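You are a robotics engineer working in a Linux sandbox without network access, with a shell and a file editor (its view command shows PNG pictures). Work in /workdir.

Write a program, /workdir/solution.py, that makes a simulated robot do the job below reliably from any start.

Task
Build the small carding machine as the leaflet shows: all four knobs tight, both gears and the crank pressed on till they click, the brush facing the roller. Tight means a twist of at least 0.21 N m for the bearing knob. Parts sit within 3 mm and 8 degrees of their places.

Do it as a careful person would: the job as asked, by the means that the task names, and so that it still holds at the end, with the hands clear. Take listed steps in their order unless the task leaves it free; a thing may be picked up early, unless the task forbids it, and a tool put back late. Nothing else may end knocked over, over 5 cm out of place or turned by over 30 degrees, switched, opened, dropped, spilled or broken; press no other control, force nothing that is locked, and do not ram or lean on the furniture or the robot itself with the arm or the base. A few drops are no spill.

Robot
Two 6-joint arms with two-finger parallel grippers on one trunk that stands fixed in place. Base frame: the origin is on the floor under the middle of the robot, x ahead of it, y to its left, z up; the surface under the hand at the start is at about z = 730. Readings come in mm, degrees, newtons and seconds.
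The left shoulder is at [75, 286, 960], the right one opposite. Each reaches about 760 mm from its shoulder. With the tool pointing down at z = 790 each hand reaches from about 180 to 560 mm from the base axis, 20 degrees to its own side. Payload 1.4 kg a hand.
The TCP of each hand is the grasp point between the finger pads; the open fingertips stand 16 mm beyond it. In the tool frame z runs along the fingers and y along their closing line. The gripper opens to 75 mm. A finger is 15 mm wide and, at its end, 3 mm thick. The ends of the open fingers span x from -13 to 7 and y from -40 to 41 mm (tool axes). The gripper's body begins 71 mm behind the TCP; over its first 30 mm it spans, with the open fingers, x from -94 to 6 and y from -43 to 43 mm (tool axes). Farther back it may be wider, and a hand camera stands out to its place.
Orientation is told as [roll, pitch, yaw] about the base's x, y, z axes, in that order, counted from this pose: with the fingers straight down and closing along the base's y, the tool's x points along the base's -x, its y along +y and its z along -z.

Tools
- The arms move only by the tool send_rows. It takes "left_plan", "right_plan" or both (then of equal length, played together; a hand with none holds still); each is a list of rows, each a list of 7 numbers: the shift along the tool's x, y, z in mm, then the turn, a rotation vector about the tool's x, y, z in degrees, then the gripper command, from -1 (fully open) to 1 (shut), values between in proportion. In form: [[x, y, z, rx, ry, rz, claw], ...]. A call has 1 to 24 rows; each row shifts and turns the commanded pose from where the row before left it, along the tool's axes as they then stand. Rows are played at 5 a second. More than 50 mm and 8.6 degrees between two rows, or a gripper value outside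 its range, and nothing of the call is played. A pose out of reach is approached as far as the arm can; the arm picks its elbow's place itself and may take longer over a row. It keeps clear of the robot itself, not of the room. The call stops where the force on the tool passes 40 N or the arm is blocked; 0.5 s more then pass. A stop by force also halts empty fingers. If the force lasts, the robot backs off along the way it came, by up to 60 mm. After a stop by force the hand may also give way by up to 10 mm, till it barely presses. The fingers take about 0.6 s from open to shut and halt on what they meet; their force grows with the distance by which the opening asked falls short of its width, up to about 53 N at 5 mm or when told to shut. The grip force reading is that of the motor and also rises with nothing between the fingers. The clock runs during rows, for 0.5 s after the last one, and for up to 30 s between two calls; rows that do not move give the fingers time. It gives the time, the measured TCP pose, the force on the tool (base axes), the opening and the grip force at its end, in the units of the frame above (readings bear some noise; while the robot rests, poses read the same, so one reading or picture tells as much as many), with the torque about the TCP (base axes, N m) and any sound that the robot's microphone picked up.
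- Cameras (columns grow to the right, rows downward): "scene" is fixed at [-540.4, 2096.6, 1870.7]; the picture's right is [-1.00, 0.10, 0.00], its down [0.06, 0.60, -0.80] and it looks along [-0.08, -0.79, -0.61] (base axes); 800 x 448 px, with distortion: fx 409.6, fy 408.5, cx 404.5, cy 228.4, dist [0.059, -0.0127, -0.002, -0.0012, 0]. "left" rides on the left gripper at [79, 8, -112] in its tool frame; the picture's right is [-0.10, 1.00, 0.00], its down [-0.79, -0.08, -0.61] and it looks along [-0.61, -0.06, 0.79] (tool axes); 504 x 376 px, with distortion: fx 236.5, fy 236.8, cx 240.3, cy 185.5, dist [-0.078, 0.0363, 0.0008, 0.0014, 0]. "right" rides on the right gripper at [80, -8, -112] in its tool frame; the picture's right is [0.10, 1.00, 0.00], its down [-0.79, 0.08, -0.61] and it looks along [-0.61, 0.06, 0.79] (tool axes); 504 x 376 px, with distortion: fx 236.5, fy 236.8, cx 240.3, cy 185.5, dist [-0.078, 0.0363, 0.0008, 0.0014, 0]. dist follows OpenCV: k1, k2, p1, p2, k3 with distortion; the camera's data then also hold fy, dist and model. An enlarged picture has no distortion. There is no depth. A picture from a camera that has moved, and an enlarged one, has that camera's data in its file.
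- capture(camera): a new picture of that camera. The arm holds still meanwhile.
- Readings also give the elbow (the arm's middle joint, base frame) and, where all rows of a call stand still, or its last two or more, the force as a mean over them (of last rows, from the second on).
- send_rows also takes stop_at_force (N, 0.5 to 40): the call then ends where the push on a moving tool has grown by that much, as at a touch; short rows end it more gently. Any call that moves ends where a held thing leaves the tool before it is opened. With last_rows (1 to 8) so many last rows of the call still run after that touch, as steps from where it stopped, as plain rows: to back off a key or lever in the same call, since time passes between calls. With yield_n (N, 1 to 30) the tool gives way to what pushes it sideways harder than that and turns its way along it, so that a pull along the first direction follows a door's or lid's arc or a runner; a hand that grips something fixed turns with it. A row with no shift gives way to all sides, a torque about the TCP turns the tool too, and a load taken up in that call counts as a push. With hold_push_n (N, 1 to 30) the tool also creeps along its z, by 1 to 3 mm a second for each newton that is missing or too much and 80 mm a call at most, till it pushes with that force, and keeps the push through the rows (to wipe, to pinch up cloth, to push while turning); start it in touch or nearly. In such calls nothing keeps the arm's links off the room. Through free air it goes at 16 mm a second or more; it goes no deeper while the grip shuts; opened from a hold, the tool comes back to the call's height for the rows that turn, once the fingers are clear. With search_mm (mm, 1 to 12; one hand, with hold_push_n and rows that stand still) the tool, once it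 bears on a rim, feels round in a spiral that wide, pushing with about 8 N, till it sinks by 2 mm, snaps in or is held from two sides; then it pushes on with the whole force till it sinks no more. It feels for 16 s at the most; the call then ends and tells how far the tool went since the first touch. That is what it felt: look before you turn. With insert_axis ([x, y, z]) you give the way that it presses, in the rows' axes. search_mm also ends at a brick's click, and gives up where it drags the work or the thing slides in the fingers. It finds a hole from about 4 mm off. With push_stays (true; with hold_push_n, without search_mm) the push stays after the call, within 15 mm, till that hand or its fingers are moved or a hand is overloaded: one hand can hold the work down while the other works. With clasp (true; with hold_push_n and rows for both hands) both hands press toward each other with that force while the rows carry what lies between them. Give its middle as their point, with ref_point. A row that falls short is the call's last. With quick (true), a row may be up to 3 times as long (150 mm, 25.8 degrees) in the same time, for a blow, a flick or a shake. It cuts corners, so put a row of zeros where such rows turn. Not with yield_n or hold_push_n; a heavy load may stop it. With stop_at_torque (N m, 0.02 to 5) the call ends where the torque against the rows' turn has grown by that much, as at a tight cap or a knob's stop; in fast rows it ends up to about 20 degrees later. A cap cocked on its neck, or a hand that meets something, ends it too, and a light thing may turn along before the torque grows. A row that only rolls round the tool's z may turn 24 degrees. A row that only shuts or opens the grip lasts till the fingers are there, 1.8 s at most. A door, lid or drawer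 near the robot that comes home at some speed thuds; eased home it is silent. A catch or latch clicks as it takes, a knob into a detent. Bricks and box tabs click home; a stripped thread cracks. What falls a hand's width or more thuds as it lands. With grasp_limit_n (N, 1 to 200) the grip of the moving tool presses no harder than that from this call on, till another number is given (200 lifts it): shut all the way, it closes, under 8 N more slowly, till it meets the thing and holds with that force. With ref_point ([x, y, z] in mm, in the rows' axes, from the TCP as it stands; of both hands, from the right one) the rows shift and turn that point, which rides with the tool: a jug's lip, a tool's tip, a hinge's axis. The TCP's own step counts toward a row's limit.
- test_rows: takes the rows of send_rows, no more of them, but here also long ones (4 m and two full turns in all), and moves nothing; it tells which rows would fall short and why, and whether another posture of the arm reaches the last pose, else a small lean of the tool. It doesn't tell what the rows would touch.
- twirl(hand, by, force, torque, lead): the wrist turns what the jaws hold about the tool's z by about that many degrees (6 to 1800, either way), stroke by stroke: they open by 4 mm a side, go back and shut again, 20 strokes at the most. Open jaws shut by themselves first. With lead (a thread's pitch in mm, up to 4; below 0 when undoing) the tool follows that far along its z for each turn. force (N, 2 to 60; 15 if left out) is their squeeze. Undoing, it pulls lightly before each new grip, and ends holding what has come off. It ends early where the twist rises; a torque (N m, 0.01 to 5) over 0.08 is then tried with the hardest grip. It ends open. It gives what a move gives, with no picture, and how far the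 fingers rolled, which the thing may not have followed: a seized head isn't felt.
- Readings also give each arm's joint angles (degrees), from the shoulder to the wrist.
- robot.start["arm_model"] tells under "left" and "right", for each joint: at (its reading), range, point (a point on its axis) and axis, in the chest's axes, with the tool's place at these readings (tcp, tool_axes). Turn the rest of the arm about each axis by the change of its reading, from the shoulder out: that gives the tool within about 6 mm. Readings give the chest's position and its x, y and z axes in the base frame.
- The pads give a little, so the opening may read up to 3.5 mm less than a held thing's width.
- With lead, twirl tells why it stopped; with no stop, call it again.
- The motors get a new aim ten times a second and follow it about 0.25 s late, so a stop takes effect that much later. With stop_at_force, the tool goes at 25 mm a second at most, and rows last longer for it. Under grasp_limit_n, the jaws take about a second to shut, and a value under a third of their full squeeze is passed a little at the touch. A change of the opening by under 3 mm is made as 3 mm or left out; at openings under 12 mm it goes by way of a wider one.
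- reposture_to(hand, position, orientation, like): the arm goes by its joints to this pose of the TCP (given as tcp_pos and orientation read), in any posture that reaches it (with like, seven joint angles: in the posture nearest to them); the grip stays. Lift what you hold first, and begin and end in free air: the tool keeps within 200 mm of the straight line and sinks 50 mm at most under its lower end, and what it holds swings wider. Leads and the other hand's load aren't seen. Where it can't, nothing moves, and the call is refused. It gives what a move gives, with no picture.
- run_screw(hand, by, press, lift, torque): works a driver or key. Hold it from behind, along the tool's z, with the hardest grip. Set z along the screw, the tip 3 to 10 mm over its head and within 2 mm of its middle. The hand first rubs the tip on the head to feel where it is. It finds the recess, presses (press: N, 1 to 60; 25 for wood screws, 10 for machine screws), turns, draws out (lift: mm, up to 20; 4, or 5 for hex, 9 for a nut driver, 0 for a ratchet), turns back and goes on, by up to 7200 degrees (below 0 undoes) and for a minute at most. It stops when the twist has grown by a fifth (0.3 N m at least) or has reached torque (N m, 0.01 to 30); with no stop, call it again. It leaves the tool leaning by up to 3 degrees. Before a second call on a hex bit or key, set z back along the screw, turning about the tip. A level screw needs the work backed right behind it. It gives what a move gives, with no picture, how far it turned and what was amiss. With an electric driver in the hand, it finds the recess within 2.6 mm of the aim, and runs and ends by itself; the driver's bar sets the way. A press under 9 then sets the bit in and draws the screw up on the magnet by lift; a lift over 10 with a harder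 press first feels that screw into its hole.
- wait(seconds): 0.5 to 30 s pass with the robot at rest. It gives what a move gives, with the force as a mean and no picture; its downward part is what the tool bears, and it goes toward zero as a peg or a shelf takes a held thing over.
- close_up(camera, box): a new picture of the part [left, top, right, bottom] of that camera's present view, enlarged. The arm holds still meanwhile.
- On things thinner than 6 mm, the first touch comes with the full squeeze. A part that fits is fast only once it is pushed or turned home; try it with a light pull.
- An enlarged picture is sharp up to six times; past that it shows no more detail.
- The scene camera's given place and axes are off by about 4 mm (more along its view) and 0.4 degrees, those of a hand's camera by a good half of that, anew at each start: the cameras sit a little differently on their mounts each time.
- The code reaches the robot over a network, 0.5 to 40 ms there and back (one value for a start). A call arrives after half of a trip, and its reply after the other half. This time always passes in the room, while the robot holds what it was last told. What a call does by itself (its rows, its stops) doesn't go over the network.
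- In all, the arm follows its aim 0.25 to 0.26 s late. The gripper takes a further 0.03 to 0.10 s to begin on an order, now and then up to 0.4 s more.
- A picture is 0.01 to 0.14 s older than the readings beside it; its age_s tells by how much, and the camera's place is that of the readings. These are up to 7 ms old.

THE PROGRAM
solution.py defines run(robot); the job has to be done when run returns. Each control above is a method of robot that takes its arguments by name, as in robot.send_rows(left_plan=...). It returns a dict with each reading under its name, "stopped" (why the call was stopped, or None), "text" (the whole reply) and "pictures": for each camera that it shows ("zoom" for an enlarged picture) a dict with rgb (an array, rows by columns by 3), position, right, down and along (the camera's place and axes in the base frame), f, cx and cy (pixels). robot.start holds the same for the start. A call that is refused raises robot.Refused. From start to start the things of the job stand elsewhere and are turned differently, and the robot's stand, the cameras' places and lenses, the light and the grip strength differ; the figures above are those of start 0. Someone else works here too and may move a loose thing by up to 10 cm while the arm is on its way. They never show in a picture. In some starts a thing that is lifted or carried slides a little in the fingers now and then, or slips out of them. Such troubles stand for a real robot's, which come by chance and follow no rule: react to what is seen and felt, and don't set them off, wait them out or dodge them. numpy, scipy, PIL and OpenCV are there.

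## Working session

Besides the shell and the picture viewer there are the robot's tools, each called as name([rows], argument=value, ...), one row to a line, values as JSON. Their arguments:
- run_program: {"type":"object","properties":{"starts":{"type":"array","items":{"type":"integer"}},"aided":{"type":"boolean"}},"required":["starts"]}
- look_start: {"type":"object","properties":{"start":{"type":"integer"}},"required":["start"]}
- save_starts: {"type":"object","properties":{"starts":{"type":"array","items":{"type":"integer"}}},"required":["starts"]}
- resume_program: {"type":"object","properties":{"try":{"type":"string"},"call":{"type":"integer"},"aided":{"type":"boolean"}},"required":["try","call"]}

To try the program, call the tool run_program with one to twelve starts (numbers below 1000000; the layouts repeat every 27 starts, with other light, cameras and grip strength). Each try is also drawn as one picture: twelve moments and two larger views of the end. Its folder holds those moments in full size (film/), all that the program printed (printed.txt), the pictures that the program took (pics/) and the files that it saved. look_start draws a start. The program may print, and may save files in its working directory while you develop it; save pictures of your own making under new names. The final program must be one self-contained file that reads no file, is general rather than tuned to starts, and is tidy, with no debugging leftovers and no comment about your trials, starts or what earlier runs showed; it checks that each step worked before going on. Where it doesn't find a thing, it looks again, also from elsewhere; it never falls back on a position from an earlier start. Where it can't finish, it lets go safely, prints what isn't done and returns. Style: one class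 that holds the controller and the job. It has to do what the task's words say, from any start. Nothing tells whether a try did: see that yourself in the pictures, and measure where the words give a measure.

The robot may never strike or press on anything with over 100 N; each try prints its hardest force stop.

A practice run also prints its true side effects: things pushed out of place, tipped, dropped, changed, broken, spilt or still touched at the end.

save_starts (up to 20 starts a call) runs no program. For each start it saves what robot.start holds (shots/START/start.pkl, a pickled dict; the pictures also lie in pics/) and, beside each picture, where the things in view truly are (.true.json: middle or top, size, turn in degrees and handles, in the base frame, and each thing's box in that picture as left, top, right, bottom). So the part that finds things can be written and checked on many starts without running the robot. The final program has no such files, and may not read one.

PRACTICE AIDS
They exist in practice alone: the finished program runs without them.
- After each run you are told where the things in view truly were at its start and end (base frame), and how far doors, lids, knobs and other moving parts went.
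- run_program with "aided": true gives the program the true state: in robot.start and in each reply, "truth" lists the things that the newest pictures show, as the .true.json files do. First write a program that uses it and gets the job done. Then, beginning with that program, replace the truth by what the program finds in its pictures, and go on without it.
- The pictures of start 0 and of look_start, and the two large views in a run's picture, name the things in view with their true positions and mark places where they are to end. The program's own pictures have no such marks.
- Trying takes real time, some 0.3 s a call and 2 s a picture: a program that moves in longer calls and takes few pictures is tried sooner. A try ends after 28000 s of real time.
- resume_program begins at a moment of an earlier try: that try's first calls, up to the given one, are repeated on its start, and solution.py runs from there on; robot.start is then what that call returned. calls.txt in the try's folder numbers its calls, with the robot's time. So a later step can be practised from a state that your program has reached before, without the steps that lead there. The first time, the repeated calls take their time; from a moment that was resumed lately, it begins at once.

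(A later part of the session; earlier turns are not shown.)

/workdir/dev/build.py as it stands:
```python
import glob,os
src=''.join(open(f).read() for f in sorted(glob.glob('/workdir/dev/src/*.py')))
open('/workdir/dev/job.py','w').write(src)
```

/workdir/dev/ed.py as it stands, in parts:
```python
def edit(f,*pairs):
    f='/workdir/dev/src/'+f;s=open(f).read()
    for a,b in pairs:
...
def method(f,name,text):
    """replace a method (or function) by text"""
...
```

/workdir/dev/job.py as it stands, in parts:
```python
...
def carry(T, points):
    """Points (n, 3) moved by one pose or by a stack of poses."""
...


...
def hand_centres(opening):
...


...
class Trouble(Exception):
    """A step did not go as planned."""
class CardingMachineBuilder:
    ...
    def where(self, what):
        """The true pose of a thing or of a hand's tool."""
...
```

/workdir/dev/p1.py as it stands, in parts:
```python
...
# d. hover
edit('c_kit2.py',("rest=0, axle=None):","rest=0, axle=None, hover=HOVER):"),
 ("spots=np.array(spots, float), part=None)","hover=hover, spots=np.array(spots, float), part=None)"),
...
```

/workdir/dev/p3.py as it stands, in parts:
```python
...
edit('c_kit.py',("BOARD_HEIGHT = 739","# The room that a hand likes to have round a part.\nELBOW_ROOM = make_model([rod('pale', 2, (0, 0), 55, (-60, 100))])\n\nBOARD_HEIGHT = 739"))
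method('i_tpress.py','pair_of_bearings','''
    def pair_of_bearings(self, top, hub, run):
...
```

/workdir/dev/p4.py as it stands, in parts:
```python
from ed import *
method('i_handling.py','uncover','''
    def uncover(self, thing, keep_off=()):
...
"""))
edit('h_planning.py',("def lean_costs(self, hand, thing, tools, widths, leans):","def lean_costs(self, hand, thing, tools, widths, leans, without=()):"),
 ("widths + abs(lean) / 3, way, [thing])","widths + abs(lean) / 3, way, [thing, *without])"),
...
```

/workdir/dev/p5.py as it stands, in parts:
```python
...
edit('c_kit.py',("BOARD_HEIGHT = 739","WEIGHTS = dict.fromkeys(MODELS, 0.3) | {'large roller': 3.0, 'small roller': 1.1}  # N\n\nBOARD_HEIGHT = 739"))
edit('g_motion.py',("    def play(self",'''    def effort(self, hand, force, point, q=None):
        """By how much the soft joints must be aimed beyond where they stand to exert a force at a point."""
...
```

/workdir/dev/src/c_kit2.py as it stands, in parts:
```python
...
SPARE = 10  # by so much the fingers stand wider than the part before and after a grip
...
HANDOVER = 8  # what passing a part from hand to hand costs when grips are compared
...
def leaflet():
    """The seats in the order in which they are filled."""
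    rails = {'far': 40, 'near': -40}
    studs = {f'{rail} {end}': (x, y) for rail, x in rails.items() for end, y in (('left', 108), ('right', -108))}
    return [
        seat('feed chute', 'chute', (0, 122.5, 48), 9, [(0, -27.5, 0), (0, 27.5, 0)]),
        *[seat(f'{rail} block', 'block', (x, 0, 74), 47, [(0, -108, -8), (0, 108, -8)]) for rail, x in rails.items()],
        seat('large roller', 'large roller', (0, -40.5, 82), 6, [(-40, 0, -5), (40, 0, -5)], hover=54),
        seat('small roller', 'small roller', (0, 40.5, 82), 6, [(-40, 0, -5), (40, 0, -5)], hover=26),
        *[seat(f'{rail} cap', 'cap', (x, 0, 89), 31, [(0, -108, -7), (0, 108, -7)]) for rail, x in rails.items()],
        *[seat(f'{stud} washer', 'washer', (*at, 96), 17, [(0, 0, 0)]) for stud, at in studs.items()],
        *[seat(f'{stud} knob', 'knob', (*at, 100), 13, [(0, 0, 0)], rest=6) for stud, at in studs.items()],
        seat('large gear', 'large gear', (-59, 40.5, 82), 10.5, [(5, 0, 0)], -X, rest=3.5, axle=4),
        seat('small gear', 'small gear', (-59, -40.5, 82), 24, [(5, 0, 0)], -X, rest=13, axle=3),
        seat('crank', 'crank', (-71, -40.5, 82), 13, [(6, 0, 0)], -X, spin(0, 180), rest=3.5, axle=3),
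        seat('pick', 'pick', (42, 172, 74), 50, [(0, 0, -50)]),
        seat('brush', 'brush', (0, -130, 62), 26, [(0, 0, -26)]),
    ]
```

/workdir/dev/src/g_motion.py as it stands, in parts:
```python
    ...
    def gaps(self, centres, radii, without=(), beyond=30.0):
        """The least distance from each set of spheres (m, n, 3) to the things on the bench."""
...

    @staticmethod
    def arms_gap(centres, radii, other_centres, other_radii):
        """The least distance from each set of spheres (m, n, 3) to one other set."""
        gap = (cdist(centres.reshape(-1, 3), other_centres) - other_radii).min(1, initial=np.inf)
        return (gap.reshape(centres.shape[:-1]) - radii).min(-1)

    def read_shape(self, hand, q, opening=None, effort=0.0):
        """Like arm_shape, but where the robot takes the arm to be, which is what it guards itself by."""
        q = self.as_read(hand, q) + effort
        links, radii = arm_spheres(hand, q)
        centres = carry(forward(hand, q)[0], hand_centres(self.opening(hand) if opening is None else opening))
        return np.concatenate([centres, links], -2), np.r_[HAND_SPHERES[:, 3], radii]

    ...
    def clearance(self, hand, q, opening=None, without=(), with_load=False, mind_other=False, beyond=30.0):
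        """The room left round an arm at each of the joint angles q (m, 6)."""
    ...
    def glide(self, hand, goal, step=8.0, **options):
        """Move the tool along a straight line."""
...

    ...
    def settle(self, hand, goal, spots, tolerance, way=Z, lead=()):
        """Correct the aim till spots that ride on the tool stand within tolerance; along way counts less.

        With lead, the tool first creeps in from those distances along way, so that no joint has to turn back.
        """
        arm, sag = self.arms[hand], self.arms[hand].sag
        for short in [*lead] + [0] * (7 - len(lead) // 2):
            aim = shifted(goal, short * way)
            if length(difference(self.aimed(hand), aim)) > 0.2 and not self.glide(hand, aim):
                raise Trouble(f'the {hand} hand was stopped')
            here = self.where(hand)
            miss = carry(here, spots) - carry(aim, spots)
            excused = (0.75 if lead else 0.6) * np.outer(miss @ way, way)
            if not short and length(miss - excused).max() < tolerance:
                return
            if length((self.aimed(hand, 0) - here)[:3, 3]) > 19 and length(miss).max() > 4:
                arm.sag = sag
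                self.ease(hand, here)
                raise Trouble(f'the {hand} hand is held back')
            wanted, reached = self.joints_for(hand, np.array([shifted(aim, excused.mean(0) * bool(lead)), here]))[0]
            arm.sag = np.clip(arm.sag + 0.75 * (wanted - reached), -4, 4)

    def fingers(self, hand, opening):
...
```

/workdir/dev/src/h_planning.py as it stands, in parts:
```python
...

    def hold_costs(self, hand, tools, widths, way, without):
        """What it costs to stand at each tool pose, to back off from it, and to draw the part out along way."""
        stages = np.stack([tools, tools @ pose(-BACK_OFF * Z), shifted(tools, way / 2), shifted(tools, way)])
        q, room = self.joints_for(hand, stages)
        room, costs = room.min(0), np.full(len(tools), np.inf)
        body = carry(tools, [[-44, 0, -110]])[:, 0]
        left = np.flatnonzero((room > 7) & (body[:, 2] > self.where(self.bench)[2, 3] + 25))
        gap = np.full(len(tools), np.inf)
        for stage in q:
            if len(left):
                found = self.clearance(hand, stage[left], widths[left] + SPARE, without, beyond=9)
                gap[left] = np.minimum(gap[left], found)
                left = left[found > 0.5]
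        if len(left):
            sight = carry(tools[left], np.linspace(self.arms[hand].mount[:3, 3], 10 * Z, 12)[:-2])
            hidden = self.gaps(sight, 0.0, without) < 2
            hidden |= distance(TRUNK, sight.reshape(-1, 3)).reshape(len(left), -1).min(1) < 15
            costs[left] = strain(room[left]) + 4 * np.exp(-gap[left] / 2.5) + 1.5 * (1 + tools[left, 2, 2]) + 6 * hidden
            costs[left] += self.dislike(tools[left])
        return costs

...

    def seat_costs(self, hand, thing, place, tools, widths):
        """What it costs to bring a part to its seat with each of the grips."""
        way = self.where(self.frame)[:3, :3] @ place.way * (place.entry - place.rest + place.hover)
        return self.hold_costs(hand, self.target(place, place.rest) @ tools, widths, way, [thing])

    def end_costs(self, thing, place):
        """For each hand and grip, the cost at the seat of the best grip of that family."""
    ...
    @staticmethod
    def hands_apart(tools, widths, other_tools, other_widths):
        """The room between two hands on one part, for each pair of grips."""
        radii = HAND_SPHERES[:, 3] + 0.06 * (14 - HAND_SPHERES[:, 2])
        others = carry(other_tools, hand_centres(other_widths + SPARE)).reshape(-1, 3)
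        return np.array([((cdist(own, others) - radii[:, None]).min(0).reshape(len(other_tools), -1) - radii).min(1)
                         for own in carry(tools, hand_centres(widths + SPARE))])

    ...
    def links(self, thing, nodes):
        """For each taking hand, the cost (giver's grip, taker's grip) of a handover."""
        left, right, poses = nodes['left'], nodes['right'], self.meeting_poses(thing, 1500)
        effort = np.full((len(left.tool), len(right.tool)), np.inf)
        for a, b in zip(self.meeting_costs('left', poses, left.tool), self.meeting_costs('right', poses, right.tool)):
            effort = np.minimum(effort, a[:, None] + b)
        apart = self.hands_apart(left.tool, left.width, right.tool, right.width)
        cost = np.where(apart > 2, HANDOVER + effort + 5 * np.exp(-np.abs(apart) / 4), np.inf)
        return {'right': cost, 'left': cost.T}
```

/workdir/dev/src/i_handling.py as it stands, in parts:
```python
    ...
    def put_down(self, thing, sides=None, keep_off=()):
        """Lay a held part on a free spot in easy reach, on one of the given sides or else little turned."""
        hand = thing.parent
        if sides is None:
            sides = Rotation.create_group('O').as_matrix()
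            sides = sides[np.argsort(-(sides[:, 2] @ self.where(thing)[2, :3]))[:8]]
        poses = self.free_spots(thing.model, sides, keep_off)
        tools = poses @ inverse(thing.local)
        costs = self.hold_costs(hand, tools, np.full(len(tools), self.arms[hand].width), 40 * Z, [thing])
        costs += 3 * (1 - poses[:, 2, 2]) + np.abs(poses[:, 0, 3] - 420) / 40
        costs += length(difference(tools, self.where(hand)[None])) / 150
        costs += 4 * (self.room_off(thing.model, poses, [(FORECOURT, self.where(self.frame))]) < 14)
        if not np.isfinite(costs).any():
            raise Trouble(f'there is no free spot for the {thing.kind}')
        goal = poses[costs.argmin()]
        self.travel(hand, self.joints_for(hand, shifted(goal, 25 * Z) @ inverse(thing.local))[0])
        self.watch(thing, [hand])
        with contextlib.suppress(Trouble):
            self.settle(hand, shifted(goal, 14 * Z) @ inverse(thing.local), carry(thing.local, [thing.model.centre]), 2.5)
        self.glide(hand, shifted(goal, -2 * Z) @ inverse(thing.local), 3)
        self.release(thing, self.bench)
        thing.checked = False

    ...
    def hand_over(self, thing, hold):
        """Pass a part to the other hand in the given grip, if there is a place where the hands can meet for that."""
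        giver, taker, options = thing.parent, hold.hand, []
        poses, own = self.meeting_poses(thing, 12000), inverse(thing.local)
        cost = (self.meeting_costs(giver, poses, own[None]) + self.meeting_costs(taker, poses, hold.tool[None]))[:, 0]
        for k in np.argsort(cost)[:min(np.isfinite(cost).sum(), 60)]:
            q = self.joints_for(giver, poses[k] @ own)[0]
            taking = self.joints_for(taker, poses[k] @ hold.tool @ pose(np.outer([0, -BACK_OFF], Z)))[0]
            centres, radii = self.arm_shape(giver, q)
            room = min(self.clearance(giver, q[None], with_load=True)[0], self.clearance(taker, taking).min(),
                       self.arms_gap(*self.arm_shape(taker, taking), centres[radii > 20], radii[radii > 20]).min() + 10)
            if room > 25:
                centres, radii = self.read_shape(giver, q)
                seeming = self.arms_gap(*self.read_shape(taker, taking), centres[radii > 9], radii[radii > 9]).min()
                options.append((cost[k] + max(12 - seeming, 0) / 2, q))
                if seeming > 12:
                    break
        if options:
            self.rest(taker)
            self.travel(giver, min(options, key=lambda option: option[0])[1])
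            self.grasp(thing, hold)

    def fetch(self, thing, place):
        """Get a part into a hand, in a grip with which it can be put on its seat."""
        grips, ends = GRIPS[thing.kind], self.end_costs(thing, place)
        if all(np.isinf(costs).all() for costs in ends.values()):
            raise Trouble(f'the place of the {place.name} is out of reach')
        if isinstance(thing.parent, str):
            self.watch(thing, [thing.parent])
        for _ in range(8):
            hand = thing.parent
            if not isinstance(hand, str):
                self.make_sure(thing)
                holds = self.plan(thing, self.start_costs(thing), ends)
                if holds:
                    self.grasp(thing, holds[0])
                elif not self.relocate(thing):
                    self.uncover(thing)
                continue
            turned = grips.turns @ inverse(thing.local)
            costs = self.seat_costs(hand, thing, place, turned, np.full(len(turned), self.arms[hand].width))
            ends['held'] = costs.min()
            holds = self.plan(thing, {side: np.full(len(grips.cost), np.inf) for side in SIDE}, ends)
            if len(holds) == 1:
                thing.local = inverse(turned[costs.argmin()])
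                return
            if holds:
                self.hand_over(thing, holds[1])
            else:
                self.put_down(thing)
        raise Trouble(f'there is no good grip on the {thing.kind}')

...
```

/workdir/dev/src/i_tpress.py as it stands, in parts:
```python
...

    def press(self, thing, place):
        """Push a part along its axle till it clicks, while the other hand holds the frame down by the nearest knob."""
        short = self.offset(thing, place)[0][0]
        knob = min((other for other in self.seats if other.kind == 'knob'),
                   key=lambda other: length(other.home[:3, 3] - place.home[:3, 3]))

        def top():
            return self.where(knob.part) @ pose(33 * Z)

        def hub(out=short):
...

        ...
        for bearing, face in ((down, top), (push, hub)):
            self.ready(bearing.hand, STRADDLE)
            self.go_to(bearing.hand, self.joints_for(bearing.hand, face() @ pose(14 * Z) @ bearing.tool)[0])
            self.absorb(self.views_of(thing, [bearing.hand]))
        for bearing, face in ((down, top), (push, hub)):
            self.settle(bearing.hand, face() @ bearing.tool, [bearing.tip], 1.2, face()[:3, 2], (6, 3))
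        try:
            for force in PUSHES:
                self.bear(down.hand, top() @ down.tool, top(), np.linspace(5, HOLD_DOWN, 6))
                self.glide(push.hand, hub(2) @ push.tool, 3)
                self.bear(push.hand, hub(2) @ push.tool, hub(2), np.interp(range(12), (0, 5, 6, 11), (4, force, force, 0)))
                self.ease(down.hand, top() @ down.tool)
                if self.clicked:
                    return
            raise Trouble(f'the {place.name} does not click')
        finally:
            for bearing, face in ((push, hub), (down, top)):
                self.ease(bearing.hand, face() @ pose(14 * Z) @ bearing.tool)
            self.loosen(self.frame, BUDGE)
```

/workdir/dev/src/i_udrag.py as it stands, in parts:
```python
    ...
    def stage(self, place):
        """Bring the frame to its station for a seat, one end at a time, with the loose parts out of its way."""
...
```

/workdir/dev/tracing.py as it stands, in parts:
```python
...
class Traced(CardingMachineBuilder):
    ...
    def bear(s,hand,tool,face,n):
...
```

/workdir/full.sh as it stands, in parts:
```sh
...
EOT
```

```bash
cd /workdir; cp -r dev/src dev/src_055; cd dev; export PYTHONPATH=/workdir/dev:$PYTHONPATH; cat > /tmp/e1.py <<'EOF'
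from ed import *
method('h_planning.py','hands_apart','''
    @staticmethod
    def hands_apart(tools, widths, other_tools, other_widths):
        """The room between two hands on one part, open or shut, for each pair of grips."""
        tips = HAND_SPHERES[:, 3] < 7
        radii = HAND_SPHERES[:, 3] + 0.06 * (14 - HAND_SPHERES[:, 2])
        radii = np.r_[radii, radii[tips]]
        own, others = (carry(T, np.concatenate([hand_centres(w + SPARE), hand_centres(w - 2)[:, tips]], 1))
                       for T, w in ((tools, widths), (other_tools, other_widths)))
        nearest = ((cdist(centres, others.reshape(-1, 3)) - radii[:, None]).min(0) for centres in own)
        return np.array([(gaps.reshape(len(others), -1) - radii).min(1) for gaps in nearest])
''')
edit('h_planning.py',
("np.where(apart > 2, HANDOVER + effort + 5 * np.exp(-np.abs(apart) / 4), np.inf)","np.where(apart > 3, HANDOVER + effort + 12 * np.exp(-np.abs(apart) / 3), np.inf)"),
('''    def hold_costs(self, hand, tools, widths, way, without):
        """What it costs to stand at each tool pose, to back off from it, and to draw the part out along way."""
''','''    def hold_costs(self, hand, tools, widths, way, without, grace=0):
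        """What it costs to stand at each tool pose, to back off from it, and to draw the part out along way.

        With grace, that many millimetres less of room will do.
        """
'''),
("room, costs = room.min(0), np.full(len(tools), np.inf)","room, costs = room.min(0) + 2.5 * grace, np.full(len(tools), np.inf)"),
("found = self.clearance(hand, stage[left], widths[left] + SPARE, without, beyond=9)","found = self.clearance(hand, stage[left], widths[left] + SPARE, without, beyond=9) + grace"),
("def seat_costs(self, hand, thing, place, tools, widths):","def seat_costs(self, hand, thing, place, tools, widths, grace=0):"),
("@ tools, widths, way, [thing])\n\n    def end_costs","@ tools, widths, way, [thing], grace)\n\n    def end_costs"),
)
edit('i_handling.py',
("costs = self.seat_costs(hand, thing, place, turned, np.full(len(turned), self.arms[hand].width))","costs = self.seat_costs(hand, thing, place, turned, np.full(len(turned), self.arms[hand].width), 2)"),
('''[:, 0]
        for k in np.argsort(cost)''','''[:, 0]
        cost += np.maximum(self.where(self.bench)[0, 3] - 150 - poses[:, 0, 3], 0) / 25
        for k in np.argsort(cost)'''),
)
edit('c_kit2.py',
("""    studs = {f'{rail} {end}': (x, y) for rail, x in rails.items() for end, y in (('left', 108), ('right', -108))}""",
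"""    studs = {f'{rail} {end}': (x, y) for end, y in (('left', 108), ('right', -108)) for rail, x in rails.items()}"""),
("13, [(0, 0, 0)], rest=6) for stud, at in studs.items()]","13, [(0, 0, 0)], rest=6) for stud, at in sorted(studs.items())]"),
)
edit('g_motion.py',
("            arm.sag = np.clip(arm.sag + 0.75 * (wanted - reached), -4, 4)\n",
"""            arm.sag = arm.sag + 0.75 * (wanted - reached)
            arm.sag /= max(1, np.abs(arm.sag / MOST_SAG).max())
"""))
EOF
python3 /tmp/e1.py; grep -n "def heights" -A28 src/f_finding.py; sed -n 1,60p src/c_kit.py; cat src/i_udrag.py
```

```text
37:    def heights(self):
38-        """A function that sets poses down on the bare bench or, where piled, on whatever is known to lie there."""
39-        bench = self.where(self.bench)
40-        x, y = grid(np.arange(-260, 400, 5.0), np.arange(-640, 700, 5.0))
41-        top = carry(bench, [1e5 * Z])[0]
42-        depth = self.first_hits(top, carry(bench, np.c_[x, y, 0 * x]) - top)[0]
43-        bare = np.where((np.abs(x) < 165) & (np.abs(y) < 440), 0.0, -9)
44-        levels = np.stack([bare, np.clip((1 - depth) * 1e5, -9, 140)]).reshape(2, 132, -1)
45-        levels[1] = cv2.erode(levels[1], np.ones((2, 2)))
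46-
47-        def set_down(model, poses, piled):
48-            points = carry(inverse(bench) @ poses, model.hull[::len(model.hull) // 120 + 1])
49-            i, j = np.moveaxis(np.clip(np.rint((points[..., :2] + [260, 640]) / 5), 0, [131, 267]).astype(int), -1, 0)
50-            return shifted(poses, (levels[piled[:, None], i, j] - points[..., 2]).max(1)[:, None] * Z)
51-        return set_down
52-
53-    def evolve(self, poses, tags, score, jitter, settle, apart):
54-        """Improve poses by random changes that shrink, keeping several distinct ones alive. Best first."""
55-        for scale in (1, 1, 0.8, 0.6, 0.45, 0.3, 0.2, 0.12, 0):
56-            poses = settle(poses, tags)
57-            merit, kept = score(poses), []
58-            order = np.argsort(-merit)
59-            while len(order) and len(kept) < 12 + 40 * scale:
60-                kept.append(order[0])
61-                order = order[length(difference(poses[order[:1]], poses[order]) / apart) > 1.1 - 0.6 * scale]
62-            parents = np.r_[kept, self.random.choice(kept, int(500 * (scale > 0)))].astype(int)
63-            change = self.random.normal(size=(len(parents), 6)) * jitter * scale * (np.arange(len(parents)) >= len(kept))[:, None]
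64-            poses, tags = nudged(poses[parents], change), tags[parents]
65-        return poses, merit[kept]
# ---------------------------------------------------------------- the kit

def bench_shapes():
    """The board with its holders and what stands round it, from the middle of the board's top."""
    shapes = [
        box('board', (-165, 165), (-440, 440), mark(0)),
        box('bench', (-165, 165), (-440, 440), (-9, 0), sharp=0),
        box('bench', (-200, 600), (-570, 1000), (-45, -9), sharp=0),
        box('any', (198, 420), (-225, 238), (-9, 71), sharp=0),
        box('any', (206, 420), (-212, 212), (71, 130), sharp=0),
        box('any', (245, 420), (-212, 212), (130, 200), sharp=0),
        box('any', (290, 420), (-212, 212), (200, 340), sharp=0),
        box('any', (-900, 600), (-700, -620), (-700, 900), sharp=0),
        box('pale', (-66, -44), (-6, 16), (0, 52)),
        box('pale', (-70, -40), (-140, -110), (0, 26.5)),
        box('hole', (-61, -49), (-131, -119), mark(26.5)),
        box('pale', (-53.5, -28.5), (-297, -263), (0, 22)),
    ]
    shapes += [box('pale', x, (208, 300), (0, 27)) for x in ((-76.5, -71.5), (-58.5, -53.5))]
    shapes += [box('pale', x, (-220.5, -180), (0, 9.5)) for x in ((-66.5, -61.5), (-48.5, -43.5))]
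    for x, (y, z) in itertools.product(((44, 52), (128, 136)), ((257.5, 55), (-262.5, 25))):
        shapes.append(box('pale', x, (y - 14, y + 14), (0, z)))
        shapes += [box('pale', x, ends, (z, z + 6)) for ends in ((y - 14, y - 5.5), (y + 5.5, y + 14))]
    shapes += [rod('pale', 2, (-130, y), 7, (0, 8), sharp=0) for y in (-90, -140, -190, -240)]
    return shapes


def frame_shapes():
    """The machine's base, from the point on the board under the middle of its four studs."""
    shapes = [
        box('black', (-50, 50), (-148, 183), (0, 8), sharp=0),
        box('oak', (-52, 52), (-150, 185), (8, 22), fillet=2),
        box('oak', (-20, 20), (85, 160), (22, 48)),
        box('pale', (-14, 14), (-144, -116), (22, 62)),
        box('hole', (-6, 6), (-136, -124), mark(62)),
        box('pale', (34, 50), (164, 180), (22, 74)),
        rod('hole', 2, (42, 172), 2.4, mark(74)),
        box('label', mark(-49), (-131, -59), (38, 51)),
    ]
    shapes += [box('oak', (x - 9, x + 9), (-148, 124), (22, 66)) for x in (-40, 40)]
    shapes += [rod('steel', 2, at, 3, (66, 113), fillet=1.5) for at in itertools.product((-40, 40), (-108, 108))]
    shapes += [rod('brass', 2, (0, y), 3.5, (48, 57), fillet=2) for y in (95, 150)]
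    return shapes


def bar_model(stuff, height, notched):
    """A bearing block or cap from its middle, lying along y; notched is +1 for notches on top."""
    top = height / 2
    shapes = [box(stuff, (-9, 9), (-121, 121), (-top, top))]
    shapes += [rod('hole', 2, (0, y), 3.5, mark(z)) for y in (-108, 108) for z in (-top, top)]
    for y in (-40.5, 40.5):
        shapes.append(box(stuff, (-9, 9), (y - 5.4, y + 5.4), mark(notched * top), sharp=0.5))
        shapes += [rod(stuff, 0, (y, notched * top), 5.4, mark(x), sharp=0.5) for x in (-9, 9)]
    across = [(x, y, top, 0, 0, 1) for x in (-6, -2, 2, 6) for y in (-4, -2, 0, 2, 4)]
    mouths = [(9 * side, y, top - depth, side, 0, 0) for side in (-1, 1)
              for y, depth in ((-3, 1.5), (-1, 1.5), (1, 1.5), (3, 1.5), (-2, 3), (0, 3), (2, 3), (0, 4.2))]
    notch = np.array(across + mouths) * [1, 1, notched, 1, 1, notched]
    notches = np.concatenate([notch + [0, y, 0, 0, 0, 0] for y in (-40.5, 40.5)])
    return make_model(shapes, spin(1, [0, 90, 180, 270]), SimpleNamespace(point=notches[:, :3], normal=notches[:, 3:]))



    # ------------------------------------------------------------ moving the frame

    def station(self, place):
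        """Where the frame should stand for a seat to be in reach; None if it may stay.

        For the parts that lie across the far rail, a distant frame comes as near as the holders let it, with its
        left end first. For the rest it goes back to where it stood, or nearly so.
        """
        bench = self.where(self.bench)
        ahead = (bench @ FRAME_HOME)[0, 3]
        if max(ahead, self.where(self.frame)[0, 3]) < 560 or self.seats.index(place) > self.seats.index(self.seat_of('knob')):
            return None
        if self.seats.index(place) >= self.seats.index(self.seat_of('washer')):
            return bench @ shifted(FRAME_HOME, -np.interp(ahead, (535, 585), (0, 28)) * X)
        nearer, turn = (np.interp(ahead, (535, 585, 635, 685), values) for values in ((0, 55, 58, 48), (0, 14, 24, 36)))
        return bench @ nudged(FRAME_HOME, [-nearer, 0, 0, 0, 0, turn])

    def seat_of(self, kind):
        return next(place for place in self.seats if place.kind == kind)

    def stage(self, place):
        """Bring the frame to its station for a seat, one end at a time, with the loose parts out of its way."""
        goal = self.station(place)
        if goal is None or place.kind == 'knob':
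            return
        for tolerance in (14, 8, 8, 8, 10, 12):
            start = self.where(self.frame)
            misses = (carry(goal, NEAR_STUDS) - carry(start, NEAR_STUDS)) @ goal[:3, 0]
            if np.abs(misses).max() < tolerance:
                return
            sweep = [(self.frame.model, nudged(start, share * difference(start, goal))) for share in (0.35, 0.7, 1.05)]
            for arm in self.arms.values():
                if arm.load:
                    self.put_down(arm.load, keep_off=sweep)
            self.vacate(sweep)
            end = np.where(np.abs(misses) < tolerance, np.inf, np.abs(misses)).argmin()
            self.drag(NEAR_STUDS[end], (misses[end] + 0.13 * misses[1 - end]) * unit(goal[:3, 0] + start[:3, 0]))
            self.find_frame()

    def stud_grip(self, stud, way):
        """The hand, and its tool pose on the frame, with which a stud is best drawn along way."""
        grips, options = pose(stud) @ STUD_GRIPS, []
        tools, widths = self.where(self.frame) @ grips, np.full(len(grips), 6.0)
        for hand in SIDE:
            costs = np.maximum(self.hold_costs(hand, tools, widths, 0 * Z, ()),
                               self.hold_costs(hand, shifted(tools, way), widths, -way, self.with_riders(self.frame)))
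            for k in np.flatnonzero(np.isfinite(costs)):
                q = self.joints_for(hand, shifted(tools[k], way))[0]
                effort = self.effort(hand, DRAG * unit(way), tools[k, :3, 3] + way, q)
                if slack(self.as_read(hand, q) + 1.5 * effort) > 10:
                    options.append((costs[k] + np.abs(effort).max() / 2 + grips[k, 2, 3] / 8, hand, grips[k]))
        if not options:
            raise Trouble('there is no hold on the frame')
        return min(options, key=lambda option: option[0])[1:]

    def haul(self, hand, way):
        """Draw what the hand grips along way, with as much force as that turns out to need."""
        start = self.where(hand)
        goal, force = shifted(start, way), DRAG * unit(way)
        line = shifted(start, np.outer(np.linspace(0, 1, int(length(way) / 5) + 3), way))
        rise = np.minimum(np.arange(1, len(line) + 1) / 3, 1)
        for _ in range(4):
            effort = self.effort(hand, force, goal[:3, 3], self.joints_for(hand, goal)[0])
            moving = self.trace(hand, line, np.outer(rise, effort))
            left = (goal - self.where(hand))[:3, 3] * [1, 1, 0]
            if not moving or left @ unit(way) < 4:
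                return
            force, line, rise = force + 0.25 * left * min(1, 12 / length(left)), np.array([goal] * 2), np.ones(2)

    def drag(self, stud, way):
        """Take the frame by a stud and draw that end of it along way."""
        frame = self.frame
        hand, grip = self.stud_grip(stud, way)
        self.ready(hand, 6 + SPARE)
        self.travel(hand, self.joints_for(hand, self.where(frame) @ grip @ pose(-BACK_OFF * Z))[0])
        for back in (BACK_OFF, 0):
            self.absorb([self.snap(hand, (self.where(frame) @ grip)[:3, 3] + 70 * CUBE)])
            self.settle(hand, self.where(frame) @ grip @ pose(-back * Z), [12 * Z], 1.5 + back / 10)
        self.fingers(hand, 0)
        start = self.where(hand)
        if self.holds(hand, 6):
            with contextlib.suppress(Trouble):
                self.haul(hand, way)
            self.ease(hand, self.where(hand))
        pivot = carry(self.where(frame), [stud * [0, -0.7, 0]])[0]
        before, after = (unit((T[:3, 3] - pivot) * [1, 1, 0]) for T in (start, self.where(hand)))
        turned = pose(pivot, spin(2, np.degrees(np.arcsin(np.cross(before, after)[2])))) @ pose(-pivot) @ self.where(frame)
        self.believe(frame, self.bench, inverse(self.where(self.bench)) @ turned, [5, 4, 0, 0, 0, 3])
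        self.fingers(hand, 6 + SPARE)
        self.back_off(hand)
```

```bash
cd /workdir/dev; export PYTHONPATH=/workdir/dev:$PYTHONPATH; cat > /tmp/e2.py <<'EOF'
from ed import *
edit('g_motion.py',("np.abs(arm.sag / MOST_SAG).max())","np.abs(arm.sag).max() / 9)"))
edit('i_handling.py',
("""self.arms[hand].width), 40 * Z, [thing])
""","""self.arms[hand].width), 40 * Z, [thing], -3)
        costs += 25 * np.exp(-self.gaps(carry(poses, thing.model.cloud), 0.0, [thing, self.bench], 50.0) / 10)
"""))
edit('i_tpress.py',
("""    def press(self, thing, place):""",'''    def hold_down(self, hand, tool, face):
        """Bear on a face as hard as the arm will, up to what is wanted."""
        for share in (1, 0.8, 0.65):
            with contextlib.suppress(Trouble):
                return self.bear(hand, tool, face, np.linspace(5, share * HOLD_DOWN, 6))
        raise Trouble('the frame cannot be held down')

    def press(self, thing, place):'''),
("""                self.bear(down.hand, top() @ down.tool, top(), np.linspace(5, HOLD_DOWN, 6))
                self.glide(push.hand, hub(2) @ push.tool, 3)
                self.bear(push.hand, hub(2) @ push.tool, hub(2), np.interp(range(12), (0, 5, 6, 11), (4, force, force, 0)))
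""","""                self.hold_down(down.hand, top() @ down.tool, top())
                with contextlib.suppress(Trouble):
                    self.glide(push.hand, hub(2) @ push.tool, 3)
                    self.bear(push.hand, hub(2) @ push.tool, hub(2), np.interp(range(12), (0, 5, 6, 11), (4, force, force, 0)))
"""))
EOF
python3 /tmp/e2.py; cd ..; grep -n "blocked" runs/055_start46/log.txt | head; grep -n "TROUBLE" runs/055_start46/log.txt | head -20; sed -n 1,200p dev/tracing.py
```

```text
912:1261  1955   TROUBLE stopped in row 6 (right hand): the arm was blocked (hand on something outside)
929:1287  2002   TROUBLE stopped in row 6 (right hand): the arm was blocked (hand on something outside)
946:1314  2048   TROUBLE stopped in row 6 (right hand): the arm was blocked (hand on something outside)
963:1340  2094   TROUBLE stopped in row 6 (right hand): the arm was blocked (hand on something outside)
980:1366  2140   TROUBLE stopped in row 6 (right hand): the arm was blocked (hand on something outside)
997:1395  2187   TROUBLE stopped in row 6 (right hand): the arm was blocked (hand on something outside)
912:1261  1955   TROUBLE stopped in row 6 (right hand): the arm was blocked (hand on something outside)
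929:1287  2002   TROUBLE stopped in row 6 (right hand): the arm was blocked (hand on something outside)
946:1314  2048   TROUBLE stopped in row 6 (right hand): the arm was blocked (hand on something outside)
963:1340  2094   TROUBLE stopped in row 6 (right hand): the arm was blocked (hand on something outside)
980:1366  2140   TROUBLE stopped in row 6 (right hand): the arm was blocked (hand on something outside)
997:1395  2187   TROUBLE stopped in row 6 (right hand): the arm was blocked (hand on something outside)
999:1395  2187  TROUBLE the small gear could not be fitted
"""dev-only tracing subclass"""
from dbg import *
import traceback
def f1(v): return '['+' '.join('%.1f'%x for x in np.ravel(v))+']'
class Counter:
    def __init__(s,r): s.r=r;s.n=0;s.spent={};s.t0=time.time();s.start=r.start;s.Refused=r.Refused
    def __getattr__(s,k):
        f=getattr(s.r,k)
        def g(**kw):
            s.n+=1;t=time.time();r=f(**kw);s.spent[k]=s.spent.get(k,0)+time.time()-t
            odd={a:v for a,v in r.items() if k!='close_up' and not a.startswith(('left','right','chest','stop')) and a not in ('stopped','text','time_s','pictures','truth','head pan, tilt')}
            lines=[l for l in r.get('text','').split('\n') if l and not l.startswith(('left','right','chest','time_s'))] if k!='close_up' else []
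            if odd:
                with open('log.txt','a') as out: print('%4d       ODD'%s.n,k,odd,file=out)
            return r
        return g
class Traced(CardingMachineBuilder):
    depth=0;pics=True;npic=0
    def log(s,*a):
        with open('log.txt','a') as f: print('%4d %5.0f'%(s.robot.n,s.reading['time_s']),' '*s.depth+' '.join(str(x) for x in a),file=f)
    def absorb(s,views):
        c0={v.hand:s.camera(v.hand) for v in views};l0=[t.local for t in s.things]
        super().absorb(views)
        show=[(t,l) for t,l in zip(s.things,l0) if isinstance(t.parent,str) or t is s.focus or t is s.frame]
        s.npic+=1
        s.log('look#%d'%s.npic,''.join(v.hand[0] for v in views),'cam',*[f1(difference(c0[h],s.camera(h))[:3]) for h in c0],*['| %s %.2f/%.0f %s'%(t.kind,t.support,t.mass,f1(difference(l,t.local)) if t is not s.frame else '') for t,l in show])
        if s.pics:
            os.makedirs('o',exist_ok=True);ims=[overlay(s,v) for v in views]
            cv2.imwrite('o/%03d.jpg'%s.npic,np.hstack(ims))
    focus=None
    def knob_height(s,*a):
        r=super().knob_height(*a);s.log('height %.2f'%r);return r
    def best_stroke(s,*a):
        r=super().best_stroke(*a);s.log('stroke',r[0],r[2],f1(r[1][0,:3,2]));return r
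    def play(s,hand,aims,opening=None,again=True,**o):
        a0=s.arms[hand].aim;q0=s.read_joints(hand);r=None
        try: r=super().play(hand,aims,opening,again,**o)
        finally:
            st=[];f=sys._getframe(1)
            while f and len(st)<7: st.append(f.f_code.co_name);f=f.f_back
            ld=s.arms[hand].load
            with open('plays.pkl','ab') as out: pickle.dump(dict(n=s.robot.n,hand=hand,aims=np.array([a0,*aims]),q0=q0,q=s.read_joints(hand),pose=s.read_pose(hand),ok=r,opening=opening,o=o,sag=s.arms[hand].sag,F=s.reading[hand+'_ft_force'],load=ld.kind if ld else None,stack=st,t=s.reading['time_s'],width=s.opening(hand)),out)
        if not again: s.log('REPLAYED',hand)
        if not r: s.log('STOP',hand,(s.reading['stopped'] or '')[11:80],'F',f1(s.reading['left_ft_force']),f1(s.reading['right_ft_force']),'' if s.reading['stopped'] else [l for l in s.reading['text'].split('\n') if 'reach' in l] if not r else '','q',f1(s.read_joints(hand)))
        return r
    def settle(s,hand,goal,spots,tol,way=Z,lead=()):
        n=s.robot.n;super().settle(hand,goal,spots,tol,way,lead);s.log('settle',hand,s.robot.n-n,'miss',f1(carry(s.where(hand),spots)-carry(goal,spots)))
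    def stir(s,hand,goal,way,radius,p,f):
        a=difference(goal,s.where(hand));super().stir(hand,goal,way,radius,p,f);s.log('stir',radius,f1(a),'->',f1(difference(goal,s.where(hand))))
    def plan(s,thing,starts,ends):
        r=super().plan(thing,starts,ends);s.log('plan',thing.kind,'%.1f'%r[0].cost if r else 'NONE',*['%s at%s z%s'%(h.hand,f1(h.tool[:3,3]),f1(h.tool[:3,2])) for h in r]);return r
    def fingers(s,hand,o):
        super().fingers(hand,o);s.log('fingers',hand,'%.0f'%o,'->',s.opening(hand))
    def offset(s,thing,place):
        r=super().offset(thing,place)
        if sys._getframe(1).f_code.co_name not in ("way_out","tell","screw","knob_height","review","press"): s.log('offset short',f1(r[0]),'entry',place.entry,'aside',f1(r[1]))
        return r
    def find(s,thing,views,near=None):
        r=super().find(thing,views,near);s.log('find',thing.kind,r,'%.2f'%thing.support,f1(carry(thing.local,[thing.model.centre])+[540,-30,739]),'up',f1(thing.local[:3,2]));return r
    def truth(s,hand,thing,words,at=None,size=25):
        c=carry(s.where(thing),[thing.model.centre]);c0=c if at is None else np.array([at])
        sv=s.robot.r.close_up;got={}
        def cu(**k): got['r']=sv(**k);return got['r']
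        s.robot.close_up=cu;s.snap(hand,c0+size*CUBE,20);del s.robot.close_up
        s.log('names',[t['name'] for t in got['r'].get('truth',[])])
        for t in got['r'].get('truth',[]):
            if any(w in t['name'] for w in words): s.log('TRUTH',{k:v for k,v in t.items() if k!='box'})
        s.log('BELIEF',f1(c),'frame',f1(s.where(s.frame)[:3,3]))
    def bear(s,hand,tool,face,n):
        e=s.effort(hand,-face[:3,2]*max(n),face[:3,3]);r=super().bear(hand,tool,face,n);s.log('bear',hand,max(n),'z',f1(tool[:3,2]),'effort',f1(e),'F',f1(s.reading[hand+'_ft_force']),f1(difference(tool,s.where(hand))));return r
    def best_guise(s,thing,trial,views):
        s.trials=[trial];r=super().best_guise(thing,trial,views)
        if len(s.trials)>1: s.log('guises',thing.kind,*['%s%.1f(%.1f)'%('*'*(t is r),t.evidence,s.notch_evidence(thing,t.pose,views)) for t in s.trials])
        s.trials=[];return r
    def try_pose(s,*a):
        r=super().try_pose(*a);s.trials=getattr(s,'trials',[])[-4:]+[r];return r
    def mistrust(s,hand):
        s.log('mistrust',hand);super().mistrust(hand)
    def stud_grip(s,stud,way):
        r=super().stud_grip(stud,way);s.log('stud',f1(stud),'way',f1(way),r[0],'at',f1(r[1][:3,3]),'z',f1(r[1][:3,2]),'y',f1(r[1][:3,1]));return r
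    def trace(s,hand,tools,efforts=0.0,**o):
        r=super().trace(hand,tools,efforts,**o)
        if sys._getframe(1).f_code.co_name=='haul': s.log('drawn; left',f1(difference(s.where(hand),tools[-1])),'effort',f1(np.atleast_2d(efforts)[-1]),'F',f1(s.reading[hand+'_ft_force']))
        return r
    def fit_part(s,place):
        s.checkpoint(place.name if not hasattr(place,'tried') else place.name+' again');place.tried=1;return super().fit_part(place)
    def checkpoint(s,name):
        s.log('real %.0f'%(time.time()-s.robot.t0),{k:round(v) for k,v in s.robot.spent.items()});s.log('CHECKPOINT',name);save(s,'cp_%s.pkl'%name.replace(' ','_'),n=s.robot.n)
def wrap(name):
    def f(s,*a,**k):
        d=[x.name if hasattr(x,'name') else x.kind if hasattr(x,'kind') else x for x in a if isinstance(x,str) or hasattr(x,'kind')]
        for x in a:
            if hasattr(x,'slot'): s.focus=x
        s.log('>',name,*d);s.depth+=1
        try:
            r=getattr(CardingMachineBuilder,name)(s,*a,**k)
            if name=='find_frame': s.log('frame at',f1(difference(FRAME_HOME,s.frame.local)))
            return r
        except Trouble as e:
            if not getattr(e,'told',0): s.log('TROUBLE',e);e.told=1;s.troubles=getattr(s,'troubles',0)+1;save(s,'cp_t%d.pkl'%s.troubles,n=s.robot.n);s.log('CHECKPOINT t%d'%s.troubles)
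            raise
        finally: s.depth-=1
    setattr(Traced,name,f)
for n in 'find_frame check clear_away move_frame mount put_down inspect survey grasp hand_over engage release review screw press drag recover relocate'.split():
    if hasattr(CardingMachineBuilder,n): wrap(n)
def defaults(b):
    b.__dict__.setdefault('whim',np.zeros(3))
    for t in b.things: t.__dict__.setdefault('margin',0.0)
def begin(robot,cp=None):
    r=Counter(robot)
    if not cp: return Traced(r)
    b,x=load(cp,r,Traced);r.n=x.n;b.depth=0
    fresh=leaflet()
    for a,c in zip(fresh,b.seats): a.part=c.part
    b.seats=fresh;b.clicked=False;defaults(b)
    return b
```

```bash
cd /workdir; for d in runs/055_start*; do echo $d $(grep " real " $d/log.txt | tail -1) $(stat -c '%y' $d/cp_feed_chute.pkl $d/cp_last.pkl | cut -c12-19); done; ./full.sh; python3 -c "import ast;ast.parse(open('dev/job.py').read())"; cat solution.py; du -sh runs; df -h . | tail -1
```

```text
runs/055_start29 1100 1605 real 1376 {'close_up': 156, 'send_rows': 684} 06:28:52 06:50:08
runs/055_start33 1434 2147 real 2034 {'close_up': 157, 'send_rows': 1450} 06:28:41 07:00:47
runs/055_start43 1334 1986 real 1855 {'close_up': 151, 'send_rows': 1274} 06:28:57 06:58:07
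runs/055_start46 1399 2197 real 1999 {'close_up': 152, 'send_rows': 1379} 06:28:44 07:00:12
runs/055_start49 1363 1989 real 1865 {'close_up': 160, 'send_rows': 1276} 06:29:20 06:57:58
runs/055_start5 1808 2664 real 2485 {'close_up': 190, 'send_rows': 1768} 06:28:43 07:08:18
import sys;sys.path.insert(0,'/workdir/dev')
from tracing import *
def run(robot):
    cp=None
    b=begin(robot,cp)
    if cp: b.prepare=lambda:None
    try: b.build()
    except Exception as e: b.log(''.join(traceback.format_exc().splitlines(True)[-9:]));print('CRASH',repr(e))
    b.checkpoint('last')
5.4G	runs
/dev/vda        252G  7.4G   74G  10% /
```

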